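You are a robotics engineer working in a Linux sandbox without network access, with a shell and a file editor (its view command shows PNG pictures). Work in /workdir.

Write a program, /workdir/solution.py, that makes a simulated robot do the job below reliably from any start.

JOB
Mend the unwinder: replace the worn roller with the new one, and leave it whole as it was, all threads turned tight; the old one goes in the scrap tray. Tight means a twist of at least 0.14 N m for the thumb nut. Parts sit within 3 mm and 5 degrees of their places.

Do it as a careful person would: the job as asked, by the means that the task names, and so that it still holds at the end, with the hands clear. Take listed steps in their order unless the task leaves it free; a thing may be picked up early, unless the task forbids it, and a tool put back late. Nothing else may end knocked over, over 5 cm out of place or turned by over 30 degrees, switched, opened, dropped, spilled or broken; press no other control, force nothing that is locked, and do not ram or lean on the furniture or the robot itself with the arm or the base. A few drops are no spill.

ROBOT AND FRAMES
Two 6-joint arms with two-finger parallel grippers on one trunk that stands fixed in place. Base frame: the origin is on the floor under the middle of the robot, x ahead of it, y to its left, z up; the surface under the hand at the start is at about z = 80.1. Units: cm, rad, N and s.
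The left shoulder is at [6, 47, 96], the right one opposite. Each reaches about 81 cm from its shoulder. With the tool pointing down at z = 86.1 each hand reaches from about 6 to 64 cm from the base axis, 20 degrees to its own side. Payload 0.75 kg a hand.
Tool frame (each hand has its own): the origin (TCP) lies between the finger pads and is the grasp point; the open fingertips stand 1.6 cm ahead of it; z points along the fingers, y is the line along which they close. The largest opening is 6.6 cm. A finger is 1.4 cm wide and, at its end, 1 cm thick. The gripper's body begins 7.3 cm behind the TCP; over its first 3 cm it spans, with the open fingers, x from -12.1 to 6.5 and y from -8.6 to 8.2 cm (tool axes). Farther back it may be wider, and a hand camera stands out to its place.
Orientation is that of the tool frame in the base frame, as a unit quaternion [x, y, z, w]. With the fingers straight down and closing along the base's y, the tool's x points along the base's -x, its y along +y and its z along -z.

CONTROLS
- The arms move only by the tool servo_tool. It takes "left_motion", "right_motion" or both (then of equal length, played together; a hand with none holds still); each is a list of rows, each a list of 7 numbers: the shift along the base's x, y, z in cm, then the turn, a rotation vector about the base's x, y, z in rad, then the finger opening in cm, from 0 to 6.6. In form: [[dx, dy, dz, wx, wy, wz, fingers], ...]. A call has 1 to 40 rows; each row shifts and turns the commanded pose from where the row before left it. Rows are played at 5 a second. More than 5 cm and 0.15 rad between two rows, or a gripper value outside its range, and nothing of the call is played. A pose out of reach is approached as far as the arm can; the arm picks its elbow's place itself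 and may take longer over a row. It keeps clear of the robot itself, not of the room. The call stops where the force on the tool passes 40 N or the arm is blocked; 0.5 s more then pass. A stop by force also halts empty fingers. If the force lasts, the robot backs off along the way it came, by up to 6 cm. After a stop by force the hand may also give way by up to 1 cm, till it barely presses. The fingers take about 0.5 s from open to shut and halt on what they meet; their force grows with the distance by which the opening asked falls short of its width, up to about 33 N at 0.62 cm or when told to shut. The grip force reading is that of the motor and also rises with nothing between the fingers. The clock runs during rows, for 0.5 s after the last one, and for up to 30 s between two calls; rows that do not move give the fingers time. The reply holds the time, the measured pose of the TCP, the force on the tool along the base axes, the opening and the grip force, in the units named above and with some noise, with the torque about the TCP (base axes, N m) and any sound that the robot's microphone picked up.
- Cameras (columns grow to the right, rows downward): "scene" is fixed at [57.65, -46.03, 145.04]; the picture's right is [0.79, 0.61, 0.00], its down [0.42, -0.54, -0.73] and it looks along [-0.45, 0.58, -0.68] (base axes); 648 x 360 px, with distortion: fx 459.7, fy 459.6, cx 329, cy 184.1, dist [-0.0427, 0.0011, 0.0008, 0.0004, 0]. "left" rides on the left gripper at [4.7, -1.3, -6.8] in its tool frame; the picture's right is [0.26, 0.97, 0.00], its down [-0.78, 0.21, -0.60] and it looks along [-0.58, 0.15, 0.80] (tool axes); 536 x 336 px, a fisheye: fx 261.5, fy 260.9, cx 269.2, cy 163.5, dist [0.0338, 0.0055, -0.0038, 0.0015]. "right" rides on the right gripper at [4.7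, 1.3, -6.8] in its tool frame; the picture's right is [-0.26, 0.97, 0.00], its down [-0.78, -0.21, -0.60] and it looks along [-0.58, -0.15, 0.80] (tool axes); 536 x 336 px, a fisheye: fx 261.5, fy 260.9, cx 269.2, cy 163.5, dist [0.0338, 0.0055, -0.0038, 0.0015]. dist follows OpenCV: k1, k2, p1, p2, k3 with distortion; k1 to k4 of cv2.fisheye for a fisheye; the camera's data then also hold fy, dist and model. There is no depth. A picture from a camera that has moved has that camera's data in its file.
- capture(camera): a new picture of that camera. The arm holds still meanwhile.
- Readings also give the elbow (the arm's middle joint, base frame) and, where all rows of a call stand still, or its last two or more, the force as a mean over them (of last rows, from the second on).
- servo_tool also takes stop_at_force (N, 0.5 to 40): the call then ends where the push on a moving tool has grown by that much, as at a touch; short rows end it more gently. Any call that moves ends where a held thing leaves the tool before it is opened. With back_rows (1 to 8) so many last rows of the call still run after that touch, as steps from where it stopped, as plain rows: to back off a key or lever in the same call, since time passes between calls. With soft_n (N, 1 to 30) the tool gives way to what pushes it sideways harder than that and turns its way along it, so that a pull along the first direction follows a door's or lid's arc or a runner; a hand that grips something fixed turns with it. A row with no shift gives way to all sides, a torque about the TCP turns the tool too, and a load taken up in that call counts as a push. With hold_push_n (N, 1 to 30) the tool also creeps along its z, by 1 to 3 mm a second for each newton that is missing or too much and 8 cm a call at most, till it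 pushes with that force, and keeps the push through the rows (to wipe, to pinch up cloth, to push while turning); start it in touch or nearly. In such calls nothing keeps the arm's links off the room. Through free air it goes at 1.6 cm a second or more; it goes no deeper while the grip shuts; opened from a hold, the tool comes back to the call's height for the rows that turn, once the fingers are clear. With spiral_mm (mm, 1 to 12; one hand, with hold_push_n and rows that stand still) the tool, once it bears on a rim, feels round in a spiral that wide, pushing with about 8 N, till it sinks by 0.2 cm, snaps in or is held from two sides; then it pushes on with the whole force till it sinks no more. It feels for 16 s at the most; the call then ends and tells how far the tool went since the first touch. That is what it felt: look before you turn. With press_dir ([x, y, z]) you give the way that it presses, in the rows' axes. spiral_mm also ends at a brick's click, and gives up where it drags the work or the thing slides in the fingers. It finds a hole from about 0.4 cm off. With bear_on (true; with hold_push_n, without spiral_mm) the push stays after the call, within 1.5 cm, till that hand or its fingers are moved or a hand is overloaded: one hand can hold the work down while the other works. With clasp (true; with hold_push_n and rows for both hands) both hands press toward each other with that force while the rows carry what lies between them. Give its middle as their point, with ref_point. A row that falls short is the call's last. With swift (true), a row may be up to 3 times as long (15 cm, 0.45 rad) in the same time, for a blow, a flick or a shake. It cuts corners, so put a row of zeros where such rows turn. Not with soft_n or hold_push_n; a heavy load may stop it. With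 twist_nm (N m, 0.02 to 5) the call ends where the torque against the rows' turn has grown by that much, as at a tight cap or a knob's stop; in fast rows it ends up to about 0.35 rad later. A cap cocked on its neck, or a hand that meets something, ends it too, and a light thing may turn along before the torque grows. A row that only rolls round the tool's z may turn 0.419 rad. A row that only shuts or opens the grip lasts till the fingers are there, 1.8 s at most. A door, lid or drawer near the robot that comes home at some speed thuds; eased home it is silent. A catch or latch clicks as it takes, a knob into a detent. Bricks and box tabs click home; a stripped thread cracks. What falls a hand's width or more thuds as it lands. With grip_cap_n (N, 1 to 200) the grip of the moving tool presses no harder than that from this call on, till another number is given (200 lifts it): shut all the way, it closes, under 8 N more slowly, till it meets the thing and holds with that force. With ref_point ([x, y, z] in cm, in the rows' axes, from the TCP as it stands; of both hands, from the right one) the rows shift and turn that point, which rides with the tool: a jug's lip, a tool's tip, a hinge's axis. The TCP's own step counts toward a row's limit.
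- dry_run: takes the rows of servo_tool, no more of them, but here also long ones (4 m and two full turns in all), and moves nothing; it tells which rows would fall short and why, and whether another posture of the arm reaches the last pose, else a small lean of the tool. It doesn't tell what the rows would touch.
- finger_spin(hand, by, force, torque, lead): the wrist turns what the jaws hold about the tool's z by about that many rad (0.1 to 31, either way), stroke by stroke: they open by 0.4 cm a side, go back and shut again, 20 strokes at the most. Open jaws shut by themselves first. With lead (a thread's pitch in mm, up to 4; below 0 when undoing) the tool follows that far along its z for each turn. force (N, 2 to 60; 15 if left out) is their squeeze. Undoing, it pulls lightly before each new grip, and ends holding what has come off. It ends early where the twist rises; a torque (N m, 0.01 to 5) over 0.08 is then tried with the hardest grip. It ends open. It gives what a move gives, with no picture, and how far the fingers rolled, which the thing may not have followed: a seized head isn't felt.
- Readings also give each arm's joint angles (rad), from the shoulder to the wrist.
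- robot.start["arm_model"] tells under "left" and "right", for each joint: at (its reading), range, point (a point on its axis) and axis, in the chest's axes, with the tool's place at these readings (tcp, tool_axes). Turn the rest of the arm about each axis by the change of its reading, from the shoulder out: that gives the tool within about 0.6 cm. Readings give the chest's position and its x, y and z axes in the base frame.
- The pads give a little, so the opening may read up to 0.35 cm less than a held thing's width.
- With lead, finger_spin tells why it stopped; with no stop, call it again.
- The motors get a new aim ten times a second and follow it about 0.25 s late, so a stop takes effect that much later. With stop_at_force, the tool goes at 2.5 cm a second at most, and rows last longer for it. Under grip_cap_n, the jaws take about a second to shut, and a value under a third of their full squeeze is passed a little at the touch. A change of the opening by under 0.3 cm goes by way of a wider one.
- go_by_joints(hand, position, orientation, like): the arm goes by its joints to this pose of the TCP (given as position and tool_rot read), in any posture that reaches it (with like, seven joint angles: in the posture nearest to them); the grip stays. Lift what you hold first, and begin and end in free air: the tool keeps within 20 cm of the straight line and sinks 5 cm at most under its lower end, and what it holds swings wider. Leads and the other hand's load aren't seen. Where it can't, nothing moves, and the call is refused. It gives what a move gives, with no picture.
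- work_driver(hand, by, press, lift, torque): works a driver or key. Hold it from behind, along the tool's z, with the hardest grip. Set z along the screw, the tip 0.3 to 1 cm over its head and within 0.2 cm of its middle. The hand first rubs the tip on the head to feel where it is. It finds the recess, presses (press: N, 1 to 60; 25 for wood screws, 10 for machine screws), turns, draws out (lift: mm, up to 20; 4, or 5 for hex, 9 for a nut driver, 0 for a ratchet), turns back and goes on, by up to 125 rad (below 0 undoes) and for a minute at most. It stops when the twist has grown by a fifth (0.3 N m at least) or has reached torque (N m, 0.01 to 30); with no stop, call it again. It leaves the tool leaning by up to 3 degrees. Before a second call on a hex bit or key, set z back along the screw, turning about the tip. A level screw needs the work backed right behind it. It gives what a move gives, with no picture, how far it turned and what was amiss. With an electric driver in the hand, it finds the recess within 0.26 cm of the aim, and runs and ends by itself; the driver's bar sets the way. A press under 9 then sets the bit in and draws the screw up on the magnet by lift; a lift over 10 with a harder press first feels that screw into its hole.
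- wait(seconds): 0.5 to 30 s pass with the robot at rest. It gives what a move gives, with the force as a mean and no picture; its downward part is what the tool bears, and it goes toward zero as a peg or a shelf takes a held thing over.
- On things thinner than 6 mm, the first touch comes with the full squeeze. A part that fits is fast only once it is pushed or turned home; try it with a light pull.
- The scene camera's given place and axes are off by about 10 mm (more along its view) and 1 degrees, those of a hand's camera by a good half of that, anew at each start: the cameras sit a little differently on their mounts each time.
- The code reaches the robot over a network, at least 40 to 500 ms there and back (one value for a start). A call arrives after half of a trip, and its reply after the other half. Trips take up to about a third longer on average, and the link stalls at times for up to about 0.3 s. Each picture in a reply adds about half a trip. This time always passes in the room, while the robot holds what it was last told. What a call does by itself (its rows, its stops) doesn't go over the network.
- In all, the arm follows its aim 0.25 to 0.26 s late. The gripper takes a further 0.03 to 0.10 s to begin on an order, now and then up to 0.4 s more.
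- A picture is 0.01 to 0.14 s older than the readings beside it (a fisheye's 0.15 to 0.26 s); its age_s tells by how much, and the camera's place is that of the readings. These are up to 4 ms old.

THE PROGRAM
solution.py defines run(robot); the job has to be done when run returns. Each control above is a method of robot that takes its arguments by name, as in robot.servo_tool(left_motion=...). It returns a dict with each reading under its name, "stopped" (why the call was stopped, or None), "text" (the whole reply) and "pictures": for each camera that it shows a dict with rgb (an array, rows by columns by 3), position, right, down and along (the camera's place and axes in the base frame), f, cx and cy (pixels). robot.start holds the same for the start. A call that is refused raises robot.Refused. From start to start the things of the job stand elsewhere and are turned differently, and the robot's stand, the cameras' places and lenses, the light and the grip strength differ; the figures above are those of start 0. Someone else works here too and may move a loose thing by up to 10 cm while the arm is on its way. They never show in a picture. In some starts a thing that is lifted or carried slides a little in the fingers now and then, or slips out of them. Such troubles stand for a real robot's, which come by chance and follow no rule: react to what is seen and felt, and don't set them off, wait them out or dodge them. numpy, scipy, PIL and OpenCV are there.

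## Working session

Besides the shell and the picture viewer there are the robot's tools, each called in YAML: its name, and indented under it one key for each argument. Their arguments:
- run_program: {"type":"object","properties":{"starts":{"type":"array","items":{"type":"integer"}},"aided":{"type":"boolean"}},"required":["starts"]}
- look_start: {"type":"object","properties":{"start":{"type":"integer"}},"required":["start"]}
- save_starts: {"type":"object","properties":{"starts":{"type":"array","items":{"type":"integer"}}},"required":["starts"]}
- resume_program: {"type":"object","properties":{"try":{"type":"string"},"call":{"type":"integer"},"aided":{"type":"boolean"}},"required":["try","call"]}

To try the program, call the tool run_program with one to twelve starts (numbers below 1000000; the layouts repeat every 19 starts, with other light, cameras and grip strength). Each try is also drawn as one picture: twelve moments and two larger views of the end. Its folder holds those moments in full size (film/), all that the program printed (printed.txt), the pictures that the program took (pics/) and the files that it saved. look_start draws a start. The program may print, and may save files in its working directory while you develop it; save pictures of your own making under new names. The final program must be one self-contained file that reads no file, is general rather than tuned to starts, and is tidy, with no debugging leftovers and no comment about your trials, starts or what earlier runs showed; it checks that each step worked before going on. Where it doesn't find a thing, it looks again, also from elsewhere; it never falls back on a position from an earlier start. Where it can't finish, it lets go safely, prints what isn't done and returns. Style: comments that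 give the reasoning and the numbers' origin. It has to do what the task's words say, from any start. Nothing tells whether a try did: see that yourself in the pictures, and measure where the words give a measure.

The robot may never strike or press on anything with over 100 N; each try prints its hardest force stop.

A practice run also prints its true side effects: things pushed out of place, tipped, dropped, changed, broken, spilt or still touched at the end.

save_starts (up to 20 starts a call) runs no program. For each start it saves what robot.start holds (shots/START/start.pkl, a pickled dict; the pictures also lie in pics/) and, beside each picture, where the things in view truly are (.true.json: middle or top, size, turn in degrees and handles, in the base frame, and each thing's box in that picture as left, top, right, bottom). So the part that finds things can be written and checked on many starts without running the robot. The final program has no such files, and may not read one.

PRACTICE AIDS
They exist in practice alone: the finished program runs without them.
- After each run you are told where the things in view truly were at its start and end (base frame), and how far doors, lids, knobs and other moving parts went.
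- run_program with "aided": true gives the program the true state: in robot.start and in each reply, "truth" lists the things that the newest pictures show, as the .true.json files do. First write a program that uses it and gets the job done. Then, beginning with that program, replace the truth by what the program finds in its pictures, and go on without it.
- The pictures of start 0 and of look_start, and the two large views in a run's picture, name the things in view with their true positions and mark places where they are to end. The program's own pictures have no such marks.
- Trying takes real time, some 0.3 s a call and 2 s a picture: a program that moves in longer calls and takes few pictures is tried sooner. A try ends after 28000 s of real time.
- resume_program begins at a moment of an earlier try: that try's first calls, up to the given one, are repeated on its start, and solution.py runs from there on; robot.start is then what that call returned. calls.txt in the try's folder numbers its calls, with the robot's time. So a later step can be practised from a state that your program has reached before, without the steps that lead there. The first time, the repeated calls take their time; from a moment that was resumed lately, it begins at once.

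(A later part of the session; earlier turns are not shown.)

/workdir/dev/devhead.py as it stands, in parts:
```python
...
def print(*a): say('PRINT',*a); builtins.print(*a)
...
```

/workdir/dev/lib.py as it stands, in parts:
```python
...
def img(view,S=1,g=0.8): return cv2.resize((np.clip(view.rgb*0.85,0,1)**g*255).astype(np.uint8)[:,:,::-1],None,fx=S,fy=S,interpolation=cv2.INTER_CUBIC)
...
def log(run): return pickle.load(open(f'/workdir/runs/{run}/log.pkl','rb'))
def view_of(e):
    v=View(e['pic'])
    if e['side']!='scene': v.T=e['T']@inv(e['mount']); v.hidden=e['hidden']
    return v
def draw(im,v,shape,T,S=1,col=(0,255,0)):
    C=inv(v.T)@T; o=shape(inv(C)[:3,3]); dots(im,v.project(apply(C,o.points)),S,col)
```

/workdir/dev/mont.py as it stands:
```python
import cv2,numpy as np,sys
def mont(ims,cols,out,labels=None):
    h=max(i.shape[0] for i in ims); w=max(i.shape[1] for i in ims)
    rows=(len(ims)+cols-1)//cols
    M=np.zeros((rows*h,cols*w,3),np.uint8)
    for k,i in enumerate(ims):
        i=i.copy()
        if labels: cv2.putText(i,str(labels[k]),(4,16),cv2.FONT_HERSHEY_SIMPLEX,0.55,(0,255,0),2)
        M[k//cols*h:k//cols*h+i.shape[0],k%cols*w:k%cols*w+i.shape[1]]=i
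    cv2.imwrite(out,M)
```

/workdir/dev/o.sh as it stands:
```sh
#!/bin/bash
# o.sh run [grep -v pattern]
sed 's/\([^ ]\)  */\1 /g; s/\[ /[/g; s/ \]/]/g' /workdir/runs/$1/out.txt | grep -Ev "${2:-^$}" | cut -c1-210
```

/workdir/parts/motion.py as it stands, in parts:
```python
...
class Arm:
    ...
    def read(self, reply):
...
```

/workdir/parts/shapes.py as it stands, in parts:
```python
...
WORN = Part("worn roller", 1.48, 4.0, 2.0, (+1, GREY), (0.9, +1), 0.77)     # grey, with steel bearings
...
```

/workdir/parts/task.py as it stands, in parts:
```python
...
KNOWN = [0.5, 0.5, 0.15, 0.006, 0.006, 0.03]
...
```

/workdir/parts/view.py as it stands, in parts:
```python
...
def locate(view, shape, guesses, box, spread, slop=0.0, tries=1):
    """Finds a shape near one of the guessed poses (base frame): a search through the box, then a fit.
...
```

```bash
cd /workdir; dev/o.sh 020_start64 '> visit' | cut -c1-160 | head -42; echo ======; dev/o.sh 020_start65 '> visit|^ *sight' | cut -c1-160 | head -36
```

```text
> nut_off n 0 t 0
  sight 1 n 6 r (0.84, 173) [34.27 -7.78] tilt [2.3 1.5] lift 0.07 tcp [-1.34 2.18 16.94] st 53.7 
  sight 2 n 9 r (0.86, 142) [34.22 -7.75] tilt [2.2 1.6] lift 0.03 tcp [-0.21 1.06 12.34] st 51.2 
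  on_spindle nut 7.51 (0.92, 66) ([34.2, -8.3, 86.8], -90.0, 0)
 sight 3 n 10 r (0.94, 142) [34.22 -7.74] tilt [2.3 1.6] lift 0.03 tcp [-0.2 1.05 12.34] st 51.2 
  on_spindle nut 7.5 (0.95, 66) ([34.2, -8.3, 86.8], -90.0, 0)
 sight 4 n 12 r (0.92, 125) [34.14 -7.74] tilt [2.1 1.7] lift 0.05 tcp [-0.03 0.07 10.05] st 49.7 
  on_spindle nut 7.53 (0.77, 66) ([34.2, -8.3, 86.8], -90.0, 0)
 sight 5 n 16 r (0.88, 116) [34.16 -7.75] tilt [1.9 1.9] lift 0.07 tcp [0.02 0.07 8.32] st 49.2 
  on_spindle nut 7.55 (0.65, 66) ([34.2, -8.3, 86.8], -90.0, 0)
 settle calls 14 miss [-0.02 0. -0.12] [-0.31 0.26 -0.11]
 sight 6 n 37 r (0.88, 108) [34.14 -7.78] tilt [1.8 2.1] lift 0.1 tcp [0.03 0.05 8.41] st 49.0 
  on_spindle nut 7.7 (0.65, 66) ([34.2, -8.3, 86.9], -62.0, 0)
 settle calls 17 miss [0.03 0.01 0.16] [0.24 -0.24 0.04]
 sight 7 n 61 r (0.85, 107) [34.08 -7.85] tilt [1.7 2.2] lift 0.14 tcp [0.01 0.1 8.09] st 49.0 
  on_spindle nut 7.82 (0.67, 66) ([34.1, -8.4, 87.0], -33.0, 0)
 sight 8 n 70 r (0.92, 108) [34.05 -7.84] tilt [1.8 2.2] lift 0.12 tcp [0.05 0.01 8.14] st 48.9 
  on_spindle nut 7.94 (0.74, 66) ([34.1, -8.4, 87.1], -3.0, 0)
 sight 9 n 81 r (0.89, 107) [34. -7.9] tilt [1.8 2.3] lift 0.1 tcp [0.08 0.14 8.19] st 48.9 
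  on_spindle nut 8.06 (0.74, 66) ([34.1, -8.4, 87.2], 25.0, 0)
 sight 10 n 93 r (0.93, 109) [34.02 -7.9] tilt [1.8 2.3] lift 0.11 tcp [-0. 0.09 8.43] st 48.7 
  on_spindle nut 8.16 (0.76, 66) ([34.1, -8.4, 87.3], 55.0, 0)
 > free_spot n 97 t 165.6
   bare 11 (array([31. , -19.6, 80.]), np.float64(3.3526109228480423))
  sight 12 n 104 l (0.97, 154) [33.74 -7.85] tilt [4.9 -1.] lift -0.23 tcp [-1.53 6.38 16.72] st 58.2 
   bare 13 (array([36. , 9.8, 80.]), np.float64(5.5))
  free 13 l [2.26 17.65 0.]
 > pull_off nut 8.155696172988868 [36. 9.8 81.4] n 107 t 190.4
   sight 14 n 110 l (0.96, 130) [34.23 -7.98] tilt [4.6 -0.8] lift -0.38 tcp [-2.75 1.95 12.37] st 58.4 
  sight 15 n 114 l (0.93, 72) [34.38 -7.76] tilt [4.4 -0.9] lift -0.37 tcp [-0.29 0. 11.58] st 58.7 
  sight 16 n 118 l (0.98, 90) [34.35 -7.75] tilt [4.1 -0.8] lift -0.39 tcp [-0.13 0.2 8.65] st 58.0 
  sight 17 n 119 l (0.98, 90) [34.33 -7.74] tilt [4. -0.7] lift -0.39 tcp [-0.11 0.19 8.65] st 58.0 
  grip nut 2.68
  look 18 grasp [-0.01 0. 0.67] lean 0.248 fit (0.88, 50) true ([34.1, -8.4, 87.3], 55.0, 0)
     ** moved worn roller [34.1, -8.4, 84.0] -> [34.3, -8.2, 85.5] tilt 8 call 122
 > put_down [36. 9.8 80.] n 122 t 212.3
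     ** moved worn roller [34.3, -8.2, 85.5] -> [34.7, 8.1, 85.3] tilt 7 call 123
     ** moved unwinder [36.1, -3.5, 84.6] -> [38.4, 11.5, 84.4] tilt 7 call 123
     ** moved worn roller [34.7, 8.1, 85.3] -> [34.2, 7.9, 84.0] tilt 1 call 124
     !! call 124 stopped: stopped in row 11 (left hand): the force on the tool passed its limit at 60 N (the readings are from after the stop); the commanded po
PRINT the left hand was stopped: stopped in row 11 (left hand): the force on the tool passed its limit at 60 N (the readings are from after the stop); the comma
   ** moved worn roller [34.2, 7.9, 84.0] -> [34.0, 8.6, 84.7] tilt 4 call 125
======
> nut_off n 0 t 0
  on_spindle nut 7.78 (0.89, 66) ([39.2, 11.7, 86.8], -90.0, 0)
  on_spindle nut 7.76 (0.92, 66) ([39.2, 11.7, 86.8], -90.0, 0)
  on_spindle nut 7.51 (0.86, 66) ([39.2, 11.7, 86.8], -90.0, 0)
  on_spindle nut 7.51 (0.79, 66) ([39.2, 11.7, 86.8], -90.0, 0)
  on_spindle nut 7.62 (0.82, 66) ([39.2, 11.7, 86.9], -68.0, 0)
  on_spindle nut 7.74 (0.8, 66) ([39.2, 11.7, 87.0], -39.0, 0)
  on_spindle nut 7.85 (0.82, 66) ([39.2, 11.7, 87.1], -10.0, 0)
  on_spindle nut 7.96 (0.8, 66) ([39.1, 11.7, 87.2], 20.0, 0)
  on_spindle nut 8.07 (0.85, 66) ([39.1, 11.7, 87.3], 49.0, 0)
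  on_spindle nut 8.11 (0.83, 66) ([39.1, 11.7, 87.4], 78.0, 0)
 > free_spot n 82 t 151.2
   bare 12 (array([39. , 29.4, 80.]), np.float64(5.5))
  free 12 l [0.06 17.82 0.]
 > pull_off nut 8.10990001716604 [39. 29.4 81.4] n 85 t 157.4
  grip nut 2.68
  look 17 grasp [0. 0.01 0.44] lean -0.002 fit (0.88, 50) true ([39.1, 11.7, 87.4], 78.0, 0)
 > put_down [39. 29.4 80.] n 98 t 175.8
  look 18 grasp [-0.01 0.01 0.46] lean 0.005 fit (1.0, 50) true ([38.9, 29.5, 82.2], 97.0, 0)
> worn_to_tray n 105 t 196.5
 > spot scrap tray n 105 t 196.5
  spotted 20 l [47.64 0.83 80.46] ([48.0, 1.0, 81.2], -90.0, 0)
  filled 20 0.451
> new_on n 110 t 209.0
  on_spindle new roller 6.14 (0.55, 78) ([37.5, 5.3, 82.0], -18.0, 0)
> nut_on n 113 t 214.0
  on_spindle nut None (0.27, 66) ([39.2, 29.5, 80.7], 97.0, 0)
 > pick_up nut [38.96 11.54 88.75] n 116 t 217.0
  > spot nut n 116 t 217.0
   spotted 28 l [39.08 29.41 81.32] ([39.2, 29.5, 80.7], 97.0, 0)
  grip nut 2.7
  look 31 grasp [0.1 -0. 0.45] lean 0.01 fit (1.0, 50) true ([39.1, 29.5, 80.7], 97.0, 0)
 > put_on 8.1 n 143 t 279.9
  look 32 grasp [0.06 0.01 0.53] lean -0.02 fit (0.92, 51) true ([39.1, 11.7, 89.5], 78.0, 0)
  look 33 grasp [0.07 0.01 0.5] lean -0.014 fit (0.9, 50) true ([38.9, 11.7, 88.5], 78.0, 2)
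  look 34 grasp [0.06 0.01 0.53] lean -0.027 fit (0.86, 51) true ([39.1, 11.7, 87.4], 78.0, 0)
```

```bash
cd /workdir && export OMP_NUM_THREADS=1; dev/o.sh 020_start75 '> visit|on_spindle nut' | cut -c1-160 | sed -n '/> worn_to_tray/,$p' | head -48; grep -h filled runs/020*/out.txt | awk '{printf "%s ",$3}'; echo; grep -h "on_spindle .* roller" runs/020*/out.txt | sed -E 's/ +/ /g' | awk '{printf "%s:%s%s ",$2,$4,$5}'; echo; grep -E '\*\*|!!' runs/020*/out.txt | grep -v start64| grep -v start75 | sed -E 's/ +/ /g' | cut -c9-150
```

```text
> worn_to_tray n 116 t 221.6
 > spot scrap tray n 116 t 221.6
  sight 21 n 121 r (0.83, 165) [44.09 6.89] tilt [-1. 1.9] lift 0.19 tcp [-4.24 -3.14 16.98] st 57.5 
  spotted 22 r [52.39 -3.97 80.65] ([53.0, -4.0, 81.2], -90.0, 0)
  filled 22 0.0
  sight 23 n 127 r (0.79, 119) [44.1 6.91] tilt [-1. 1.9] lift 0.12 tcp [-2.16 -2.75 12.17] st 58.4 
  on_spindle worn roller 6.02 (0.67, 78) ([44.2, 6.6, 84.0], -90.0, 0)
 > pull_off worn roller 6.0 [52.39 -3.97 84.4] n 127 t 246.4
   sight 24 n 130 r (0.8, 121) [44.09 6.89] tilt [-1.1 1.9] lift 0.1 tcp [-2.18 -2.66 12.87] st 58.5 
  sight 25 n 133 r (0.77, 118) [44.26 6.64] tilt [-1. 2.1] lift -0.07 tcp [-0.33 0.02 8.3] st 57.9 
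PRINT the right hand doesn't see the unwinder; trying again
> worn_to_tray n 139 t 265.5
 > spot scrap tray n 139 t 265.5
  sight 27 n 142 r (0.84, 158) [44.04 6.85] tilt [-0.9 1.8] lift 0.1 tcp [-3.95 -2.31 17.65] st 58.3 
  spotted 28 r [52.4 -3.94 80.58] ([53.0, -4.0, 81.2], -90.0, 0)
  filled 28 0.0
  sight 29 n 148 r (0.76, 118) [44.05 6.9] tilt [-1. 1.8] lift 0.05 tcp [-2.32 -2.86 12.25] st 58.4 
  on_spindle worn roller 5.97 (0.68, 78) ([44.2, 6.6, 84.0], -90.0, 0)
 > pull_off worn roller 6.0 [52.4 -3.94 84.4] n 148 t 280.2
   sight 30 n 151 r (0.79, 121) [44.03 6.88] tilt [-1. 1.9] lift 0.08 tcp [-2.18 -2.69 12.84] st 58.5 
  sight 31 n 154 r (0.73, 119) [44.07 6.68] tilt [-0.9 2.] lift -0.07 tcp [-0.34 0.06 8.57] st 58.3 
  sight 32 n 158 r (0.72, 100) [44.33 6.72] tilt [-1.4 3.2] lift -0.02 tcp [-0.46 -0.16 5.74] st 57.7 
  sight 33 n 163 r (0.71, 91) [44.32 6.71] tilt [-1.5 3.2] lift -0.04 tcp [-0.09 -0.17 5.47] st 57.4 
  grip worn roller 2.86
  look 34 grasp [-0.49 -0.01 -0.69] lean 0.442 fit (0.88, 60) true ([44.2, 6.6, 84.0], -89.0, 0)
 > spot scrap tray n 166 t 303.5
  look 35 grasp [-0.49 -0.01 -0.69] lean 0.442 fit (0.4, 60) true ([45.7, -3.1, 91.6], -93.0, 18)
  spotted 35 r [52.8 -4.51 80.06] ([53.0, -4.0, 81.2], -90.0, 0)
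 > put_down [52.8 -4.51 80.4] n 169 t 307.7
  look 36 grasp [-0.49 -0.01 -0.69] lean 0.442 fit (0.29, 58) true ([53.4, -3.8, 82.7], -94.0, 17)
PRINT something is in the way of the worn roller; trying again
> free_spot n 174 t 323.8
 look 37 grasp [-0.49 -0.01 -0.69] lean 0.442 fit (0.43, 61) true ([24.7, -1.1, 106.9], -82.0, 9)
  bare 37 (array([40.2, -1.4, 80.]), np.float64(2.60768096208106))
 free 37 r [-4.12 -8.11 0.]
> put_down [40.2 -1.4 80.] n 177 t 331.7
 look 38 grasp [-0.49 -0.01 -0.69] lean 0.442 fit (0.42, 60) true ([40.5, -0.8, 82.1], -83.0, 4)
PRINT something is in the way of the worn roller; trying again
> free_spot n 182 t 350.1
 look 39 grasp [-0.49 -0.01 -0.69] lean 0.442 fit (0.43, 60) true ([24.5, -1.4, 106.9], -82.0, 6)
  bare 39 (array([40.2, -1.4, 80.]), np.float64(2.6))
 free 39 r [-4.12 -8.11 0.]
> put_down [40.2 -1.4 80.] n 185 t 356.6
 look 40 grasp [-0.49 -0.01 -0.69] lean 0.442 fit (0.32, 59) true ([40.3, -1.1, 82.2], -83.0, 8)
PRINT Giving up, as something is in the way of the worn roller. Not done: putting the worn roller in the scrap tray; fitting the new roller; doing the thumb nut
> free_spot n 190 t 375.0
 look 41 grasp [-0.49 -0.01 -0.69] lean 0.442 fit (0.42, 60) true ([24.1, -1.8, 106.4], -79.0, 22)
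  bare 41 (array([40.2, -1.4, 80.]), np.float64(2.60768096208106))
0.0 0.224 0.0 0.206 0.0 0.196 0.451 0.0 0.22 0.0 0.218 0.0 0.223 0.0 0.214 0.0 0.229 0.0 0.218 0.0 0.0 
worn:6.09(0.69, new:None(0.04, new:5.94(1.0, worn:6.14(0.71, new:None(0.09, new:5.91(1.0, worn:5.92(0.67, new:None(0.06, new:6.02(1.0, new:6.14(0.55, worn:6.06(0.78, new:None(0.05, new:5.95(1.0, worn:6.1(0.72, new:None(0.05, new:5.98(1.0, worn:6.08(0.62, new:None(0.05, new:5.84(1.0, worn:6.02(0.81, new:None(0.05, new:6.02(1.0, worn:6.18(0.65, new:None(0.04, new:6.17(0.97, worn:6.1(0.73, new:None(0.05, new:5.98(0.97, worn:6.02(0.67, worn:5.97(0.68, 
_start65/out.txt: !! call 211 stopped: stopped in row 3 (left hand): the torque grew by the amount asked; the commanded pose is now the measur
_start68/out.txt: !! call 333 stopped: stopped in row 5 (left hand): the torque grew by the amount asked; the commanded pose is now the measur
_start69/out.txt: !! call 296 stopped: stopped in row 4 (left hand): the torque grew by the amount asked; the commanded pose is now the measur
_start73/out.txt: !! call 320 stopped: stopped in row 4 (right hand): the torque grew by the amount asked; the commanded pose is now the measu
```

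```bash
cd /workdir && export OMP_NUM_THREADS=1; python3 - <<'E'
exec(open('dev/lib.py').read())
ims=[];lab=[]
for run,i in (('020_start65',20),('020_start65',21),('020_start75',26),('020_start75',33),('020_start75',35),('020_start75',36)):
    e=log(run)[i]; v=view_of(e); im=img(v)
    if e['held']: draw(im,v,WORN.outline,e['T']@e['grasp'])
    elif run.endswith('75'):
        f=locate(v,unwinder_outline,[e['unw']],(.6,.6,0),KNOWN); draw(im,v,unwinder_outline,f.T); print(f.match,f.count)
    ims.append(im); lab.append(f'{run[-2:]} {i}')
mont(ims,3,'view/a.png',lab)
E
dev/o.sh 020_start75 '> visit|on_spindle nut' | cut -c1-160 | tail -12
```

```text
0.6630434782608695 92
0.7142857142857143 91
  bare 41 (array([40.2, -1.4, 80.]), np.float64(2.60768096208106))
 free 41 r [-4.12 -8.11 0.]
> put_down [40.2 -1.4 80.] n 193 t 381.4
 look 42 grasp [-0.49 -0.01 -0.69] lean 0.442 fit (0.17, 60) true ([39.9, -1.6, 82.5], -78.0, 30)
PRINT something is in the way of the worn roller; trying again
> free_spot n 198 t 399.6
 look 43 grasp [-0.49 -0.01 -0.69] lean 0.442 fit (0.32, 59) true ([23.7, -2.6, 106.8], -70.0, 48)
  bare 43 (array([40.2, -1.4, 80.]), np.float64(2.60768096208106))
 free 43 r [-4.12 -8.11 0.]
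> put_down [40.2 -1.4 80.] n 201 t 406.1
 look 44 grasp [-0.49 -0.01 -0.69] lean 0.442 fit (0.15, 60) true ([39.4, -2.3, 82.3], -67.0, 55)
END 209 433.1 {'thumb nut': ([41.1, 24.7, 80.7], 111.0, 0), 'new roller': ([43.5, -5.4, 82.0], -95.0, 0), 'worn roller': ([39.2, -2.6, 81.4], -36.0, 90), 'scrap
```

View /workdir/view/a.png

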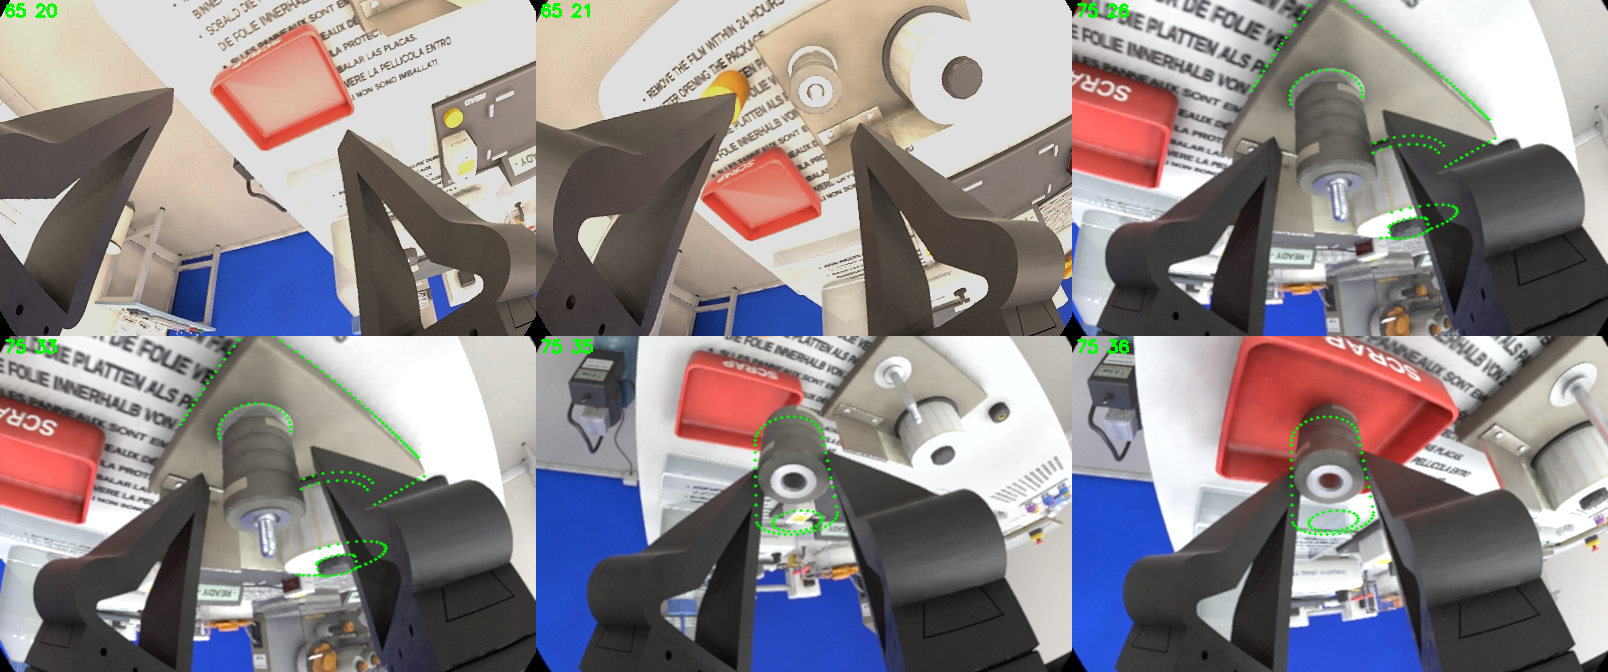

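```bash
cd /workdir && export OMP_NUM_THREADS=1; for r in runs/020*; do echo -n "${r: -2} "; python3 - $r <<'E'
import re,sys
t=open(sys.argv[1]+'/out.txt').read()
out=[]
for m in re.finditer(r'> put_on ([\d.]+).*\n((?:.*(?:look|sight|settle).*\n)+)',t):
    f=re.findall(r'(\w) \(([\d.]+), (\d+)\).*foot \[(.*)\]',m.group(2))
    f=[x for x in f]
    out.append(f[0][0]+m.group(1)+' m%s '%min(x[1] for x in f)+' '.join('%.1f'%float(x[3].split()[2]) for x in f))
h=re.findall(r'on_spindle nut ([\d.]+) .*?, ([\d.]+)\], (-?[\d.]+)',t.split('> free_spot')[0])
tw=re.findall(r'twist (-?[\d.]+)',t.split('> tighten')[-1]) if '> tighten' in t else ''
print(' | '.join(out),'| undo',[(a,b[-3:],c[:-2]) for a,b,c in h[-3:]],'tw',' '.join(tw), 'settles>8:',t.count('settle calls'))
E
done; cat runs/020*/out.txt | grep -o 'sight [0-9]* n [0-9]* . ([0-9.]*' | sed 's/.*(//' | sort -n | head -40 | tr '\n' ' '
```

```text
60 r6.0 m0.88 9.0 7.7 5.0 | l8.1 m0.94 9.2 7.7 6.6 | undo [('7.92', '7.2', '24'), ('8.04', '7.3', '53'), ('8.12', '7.4', '82')] tw -0.006 0.015 0.216 0.409 settles>8: 2
61 l6.0 m0.95 8.8 7.8 5.1 | l8.1 m0.96 8.6 7.8 6.6 | undo [('8.0', '7.3', '55'), ('8.08', '7.4', '84'), ('8.07', '7.4', '114')] tw -0.009 0.067 0.316 0.541 settles>8: 0
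62 l6.0 m0.91 8.6 7.8 4.9 | l8.1 m0.93 8.9 7.7 7.8 6.7 | undo [('7.92', '7.2', '16'), ('8.02', '7.3', '44'), ('8.14', '7.4', '74')] tw 0.008 0.0 0.304 settles>8: 1
64  | undo [('7.94', '7.1', '-3'), ('8.06', '7.2', '25'), ('8.16', '7.3', '55')] tw  settles>8: 2
65 l8.1 m0.73 8.7 7.7 6.6 | undo [('7.96', '7.2', '20'), ('8.07', '7.3', '49'), ('8.11', '7.4', '78')] tw 0.007 0.282 settles>8: 0
66 r6.0 m0.91 8.4 7.8 4.8 | l8.1 m0.93 8.8 8.0 6.6 | undo [('8.01', '7.3', '51'), ('8.08', '7.4', '79'), ('8.08', '7.4', '109')] tw 0.041 0.011 0.289 settles>8: 4
68 r6.0 m0.92 8.8 7.8 5.0 | l8.1 m0.95 8.9 8.0 6.7 | undo [('7.93', '7.2', '20'), ('8.03', '7.3', '49'), ('8.13', '7.4', '77')] tw 0.045 0.416 settles>8: 5
69 l6.0 m0.93 8.8 7.7 5.1 | l8.1 m0.93 9.0 7.7 6.7 | undo [('8.02', '7.3', '46'), ('8.04', '7.4', '74'), ('8.05', '7.4', '103')] tw 0.032 0.27 0.467 settles>8: 0
70 r6.0 m0.92 8.8 7.8 7.8 4.8 | l8.1 m0.94 8.9 8.0 6.6 | undo [('7.99', '7.3', '53'), ('8.05', '7.4', '81'), ('8.07', '7.4', '111')] tw 0.026 -0.008 0.302 settles>8: 2
73 r6.0 m0.91 8.5 7.8 7.8 4.8 | l8.1 m0.95 9.1 7.6 7.8 6.6 | undo [('8.12', '7.3', '51'), ('8.12', '7.3', '51'), ('8.19', '7.4', '81')] tw 0.02 0.31 settles>8: 4
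74 r6.0 m0.84 9.0 7.8 7.8 4.9 | l8.1 m0.94 9.0 7.9 6.6 | undo [('8.0', '7.3', '52'), ('8.1', '7.4', '80'), ('8.1', '7.4', '108')] tw 0.025 0.015 0.3 settles>8: 0
75  | undo [('8.01', '7.3', '42'), ('8.09', '7.4', '69'), ('8.04', '7.4', '97')] tw  settles>8: 0
0.7 0.7 0.71 0.71 0.71 0.71 0.72 0.72 0.72 0.72 0.73 0.73 0.73 0.73 0.73 0.73 0.74 0.74 0.74 0.75 0.75 0.75 0.76 0.76 0.76 0.76 0.76 0.76 0.76 0.76 0.76 0.76 0.76 0.76 0.77 0.77 0.77 0.77 0.77 0.77 
```

```bash
cd /workdir; ls; wc -l parts/*.py dev/*.py; cat dev/build.sh; cat parts/motion.py
```

```text
__pycache__
dev
parts
pics
runs
shots
solution.py
start0
view
  258 parts/motion.py
  219 parts/shapes.py
  590 parts/task.py
  270 parts/view.py
   62 dev/ba_fingers.py
  115 dev/ba_unw.py
   17 dev/cam.py
   89 dev/devhead.py
   30 dev/evalparts.py
    9 dev/exp.py
    6 dev/exp2.py
   39 dev/explore1.py
   44 dev/head.py
   23 dev/kin.py
   30 dev/lib.py
   10 dev/mont.py
  179 dev/motion_v1.py
    8 dev/see.py
   13 dev/showlog.py
 2011 total
#!/bin/bash
cd /workdir; cat parts/motion.py parts/view.py parts/shapes.py parts/task.py "$@" > solution.py; python3 -m py_compile solution.py
from collections import namedtuple

import numpy as np
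import cv2
from scipy import ndimage
from scipy.spatial.transform import Rotation

UP = np.array([0.0, 0.0, 1.0])
TABLE = 80.0            # height of the bench top, cm
OPEN = 6.6              # widest finger opening, cm


class Trouble(Exception):
    """A step could not be done, or its check failed."""


class Unseen(Trouble):
    """The unwinder isn't where it was expected."""


# ---------------------------------------------------------------------------
# Poses: 4 x 4 matrices, lengths in cm
# ---------------------------------------------------------------------------

def rot(vector):
    return cv2.Rodrigues(np.asarray(vector, float))[0]


def rotvec(matrix):
    return Rotation.from_matrix(matrix[:3, :3]).as_rotvec()


def pose(rotation=np.eye(3), place=(0, 0, 0)):
    T = np.eye(4)
    T[:3, :3], T[:3, 3] = rotation, place
    return T


def inv(T):
    return pose(T[:3, :3].T, -T[:3, :3].T @ T[:3, 3])


def apply(T, points):
    return np.asarray(points, float) @ T[:3, :3].T + T[:3, 3]


def shifted(T, by):
    return pose(T[:3, :3], T[:3, 3] + by)


def difference(A, B):
    """Shift and turn (base axes) that take pose A to pose B."""
    return np.r_[B[:3, 3] - A[:3, 3], rotvec(B[:3, :3] @ A[:3, :3].T)]


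def stepped(T, step):
    return pose(rot(step[3:]) @ T[:3, :3], T[:3, 3] + step[:3])


def tool_pose(place, yaw=0.0, lean=0.0):
    """Fingers down and closing level; lean swings the tips out toward the heading yaw."""
    return pose(rot(yaw * UP) @ rot([0, -lean, 0]) @ np.diag([-1.0, 1.0, -1.0]), place)


def unit(v):
    return v / np.linalg.norm(v)


def wrap(angle):
    return (angle + np.pi) % (2 * np.pi) - np.pi


# ---------------------------------------------------------------------------
# One arm
# ---------------------------------------------------------------------------

class Arm:
    """Moves one arm, and makes up for its soft joints and its skewed readings.

    A joint hangs below its command by its load's share, and it only moves once
    the command leads it by enough to beat its friction.  So each path is worked
    out joint by joint, each joint's command is led the way that joint has to go,
    and at the end the lead is taken back, so that nothing creeps.

    self.T is the tool's pose with the tilt and height that the pictures showed.
    """

    JOINTS = [0, 1, 3, 4, 5, 6]     # waist, shoulder, elbow, forearm, wrist, roll; the third listed is fixed
    WRIST = 20.0                    # cm from the wrist's axes to the TCP
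    LEAST = np.radians(0.02)        # a joint that has this far to go gets its whole lead
    REACH = 60.2                    # cm from shoulder to wrist, 0.4 short of the straight arm

    def __init__(self, robot, side):
        self.robot, self.side = robot, side
        model = robot.start["arm_model"][side]
        chest = pose(np.array(robot.start["chest axes"]).T, robot.start["chest position"])
        self.q0 = np.array(model["at"])[self.JOINTS]
        self.points = apply(chest, np.array(model["point"])[self.JOINTS])
        self.axes = np.array([unit(chest[:3, :3] @ model["axis"][j]) for j in self.JOINTS])
        axes = Rotation.from_matrix(np.array(model["tool_axes"]).T).as_matrix()
        self.tool0 = chest @ pose(axes, model["tcp"])
        self.shoulder = self.points[1]
        self.hand = np.sign(self.axes[5] @ self.tool0[:3, 2])       # the left arm is a mirror image
        self.tilt = np.zeros(3)         # true attitude from read attitude, in axes that turn with the waist
        self.lift = 0.0                 # true height minus read height
        self.fingers = OPEN
        self.read(robot.start)
        self.command = self.forward(self.q)[0]

    def read(self, reply):
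        self.reply = reply
        q = np.array(reply[self.side + "_joint angles"])[self.JOINTS]
        # The angles are given to 0.001 rad, the TCP to 0.01 cm, which is finer; so the latter refines them.
        T, jacobian = self.forward(q)
        shift = jacobian[:3]
        self.q = q + shift.T @ np.linalg.solve(shift @ shift.T + (0.01 / 0.001) ** 2 * np.eye(3),
                                               reply[self.side + "_position"] - T[:3, 3])
        self.opening = reply[self.side + "_opening"]

    @property
    def T(self):
        return self.true(self.q)[0]

    def forward(self, q):
        """Tool pose as the robot reads it, and the Jacobian, at the joint angles q."""
        T, axes, points = np.eye(4), [], []
        for axis, point, turn in zip(self.axes, self.points, q - self.q0):
            axes.append(T[:3, :3] @ axis)
            points.append(apply(T, point))
            R = rot(axis * turn)
            T = T @ pose(R, point - R @ point)
        T = T @ self.tool0
        return T, np.vstack([np.cross(axes, T[:3, 3] - np.array(points)).T, np.transpose(axes)])

    def true(self, q):
        T, jacobian = self.forward(q)
        return stepped(T, np.r_[0, 0, self.lift, rot(q[0] * self.axes[0]) @ self.tilt]), jacobian

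    def correct(self, vertical, height):
        """Takes in where a picture shows the vertical (in the tool's axes) and the TCP's height."""
        T = self.forward(self.q)[0]
        self.tilt = rot(-self.q[0] * self.axes[0]) @ np.cross(T[:3, :3] @ vertical, UP)
        self.lift = height - T[2, 3]

    def solve(self, T, q, free=slice(None), turn_weight=WRIST):
        """Joint angles near q for the pose T, moving the free joints only, and the miss in cm."""
        weight, q = np.repeat([1.0, turn_weight], 3), q.copy()
        for _ in range(60):
            now, jacobian = self.true(q)
            error, jacobian = difference(now, T) * weight, jacobian[:, free] * weight[:, None]
            step = np.linalg.solve(jacobian.T @ jacobian + 0.3 * np.eye(jacobian.shape[1]), jacobian.T @ error)
            if np.abs(step).max() < 2e-5:
                break
            q[free] += step * min(1.0, 0.3 / np.abs(step).max())
        return q, np.abs(error).max()

    def stretch(self, T):
        """How far from the shoulder the wrist has to be for this pose."""
        heading = np.arctan2(*(T[:3, 3] - self.shoulder)[1::-1])
        axis = rot(-rot(heading * UP) @ self.tilt) @ T[:3, 2]
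        return np.linalg.norm(T[:3, 3] - self.lift * UP - self.WRIST * axis - self.shoulder)

    def lag(self, q):
        """Each joint's command minus its angle at rest: the part due to weight, and due to friction.

        Measured in slow staircase moves; the shoulder's share grows with the wrist's reach."""
        T = self.forward(q)[0]
        reach = np.linalg.norm((T[:3, 3] - self.WRIST * T[:3, 2] - self.shoulder)[:2])
        return (np.radians([0, 0.28 - 0.0345 * reach, -0.35, 0, -0.05, 0]),
                np.radians([0.14, 0.2 + 0.022 * reach, 0.42, 0.13, 0.26, 0.14]))

    def send(self, rows, **options):
        """Plays rows in calls of at most 40; tells why they were stopped, if they were."""
        for first in range(0, len(rows), 40):
            part = np.array(rows[first:first + 40], float)
            self.read(self.robot.servo_tool(**{self.side + "_motion": part.tolist()}, **options))
            if self.reply["stopped"]:
                self.command = self.forward(self.q)[0]      # a stop sets the command to the reading
                return self.reply["stopped"]
            for row in part:
                self.command = stepped(self.command, row[:6])
        return None

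    def aim(self, q):
        """Commands these joint angles outright.  Rows only add to the command, and their small errors add up."""
        T = self.forward(q)[0]
        try:
            self.read(self.robot.go_by_joints(hand=self.side, position=T[:3, 3].tolist(),
                                              orientation=Rotation.from_matrix(T[:3, :3]).as_quat().tolist(),
                                              like=np.insert(q, 2, 0.0).tolist()))
            self.command = T
        except self.robot.Refused:      # as it is near the other arm
            self.send(self.rows([self.command, T, T]))

    def rest(self):
        """Commands the arm to stay where it is, with no joint about to creep."""
        self.aim(self.q + self.lag(self.q)[0])

    def rows(self, commands):
        rows = []
        for A, B in zip(commands, commands[1:]):
            d = difference(A, B)
            count = int(np.ceil(max(np.linalg.norm(d[:3]) / 4.5, np.linalg.norm(d[3:]) / 0.14, 1e-6)))
            rows += [np.r_[d / count, self.fingers]] * count
        return rows

    def drive(self, path, relax=True, **options):
        """Takes the joints through these angles, one row each."""
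        q, lead, commands = self.q, np.zeros(6), [self.command]
        for ahead in path:
            sag, band = self.lag(ahead)
            lead = np.clip(lead + (ahead - q) / self.LEAST, -1, 1)
            if len(commands) == 1:
                commands.append(self.forward(q + sag + lead * band)[0])
            commands.append(self.forward(ahead + sag + lead * band)[0])
            q = ahead
        commands += [commands[-1]] * 3          # the arm trails its command by about 0.5 s
        if relax:
            commands.append(self.forward(q + sag)[0])
        return self.send(self.rows(commands), **options)

    def move(self, *goals, step=2.0, **options):
        """Goes through the poses on straight lines, easing in and out, up to step cm a row."""
        q, path = self.q, []
        for goal in goals:
            if self.stretch(goal) > self.REACH + 0.2:
                raise Trouble("the %s arm can't reach %s" % (self.side, goal[:3, 3].round(1)))
            # The roll is swept by itself, since the shortest turn may lead through its limit.
            start = self.true(q)[0]
            twist = np.arctan2(goal[:3, 0] @ start[:3, 1], goal[:3, 0] @ start[:3, 0])
            d = difference(start, goal @ pose(rot(-twist * UP)))
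            roll = self.hand * self.solve(stepped(start, d), q)[0][5] + twist
            twist += np.clip(wrap(roll), -3.0, 3.0) - roll
            count = int(max(np.linalg.norm(d[:3]) / step, (np.linalg.norm(d[3:]) + abs(twist)) / 0.11) * 1.5) + 1
            for share in 0.5 - 0.5 * np.cos(np.pi * np.arange(1, count + 1) / count):
                q = self.solve(stepped(start, share * d) @ pose(rot(share * twist * UP)), q)[0]
                path.append(q)
        return self.drive(path, **options)

    def nudge(self, goal, wrist_only):
        """A short move.  The wrist alone makes the finest sideways steps, having the least friction."""
        q = self.solve(goal, self.q, [3, 4], 2.0)[0] if wrist_only else self.solve(goal, self.q)[0]
        sag, band = self.lag(q)
        self.aim(q + sag + band * np.clip((q - self.q) / self.LEAST, -1, 1))
        self.aim(q + sag)

    @property
    def roll(self):
        return self.hand * self.q[5]

    def roll_rows(self, angle, step=0.4):
        """Rows that turn the last joint alone."""
        count = int(abs(angle) / step) + 1
        return [np.r_[0, 0, 0, self.command[:3, 2] * angle / count, self.fingers]] * count

    def finger_rows(self, opening, count=1):
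        self.fingers = opening
        return [np.r_[np.zeros(6), opening]] * count
```

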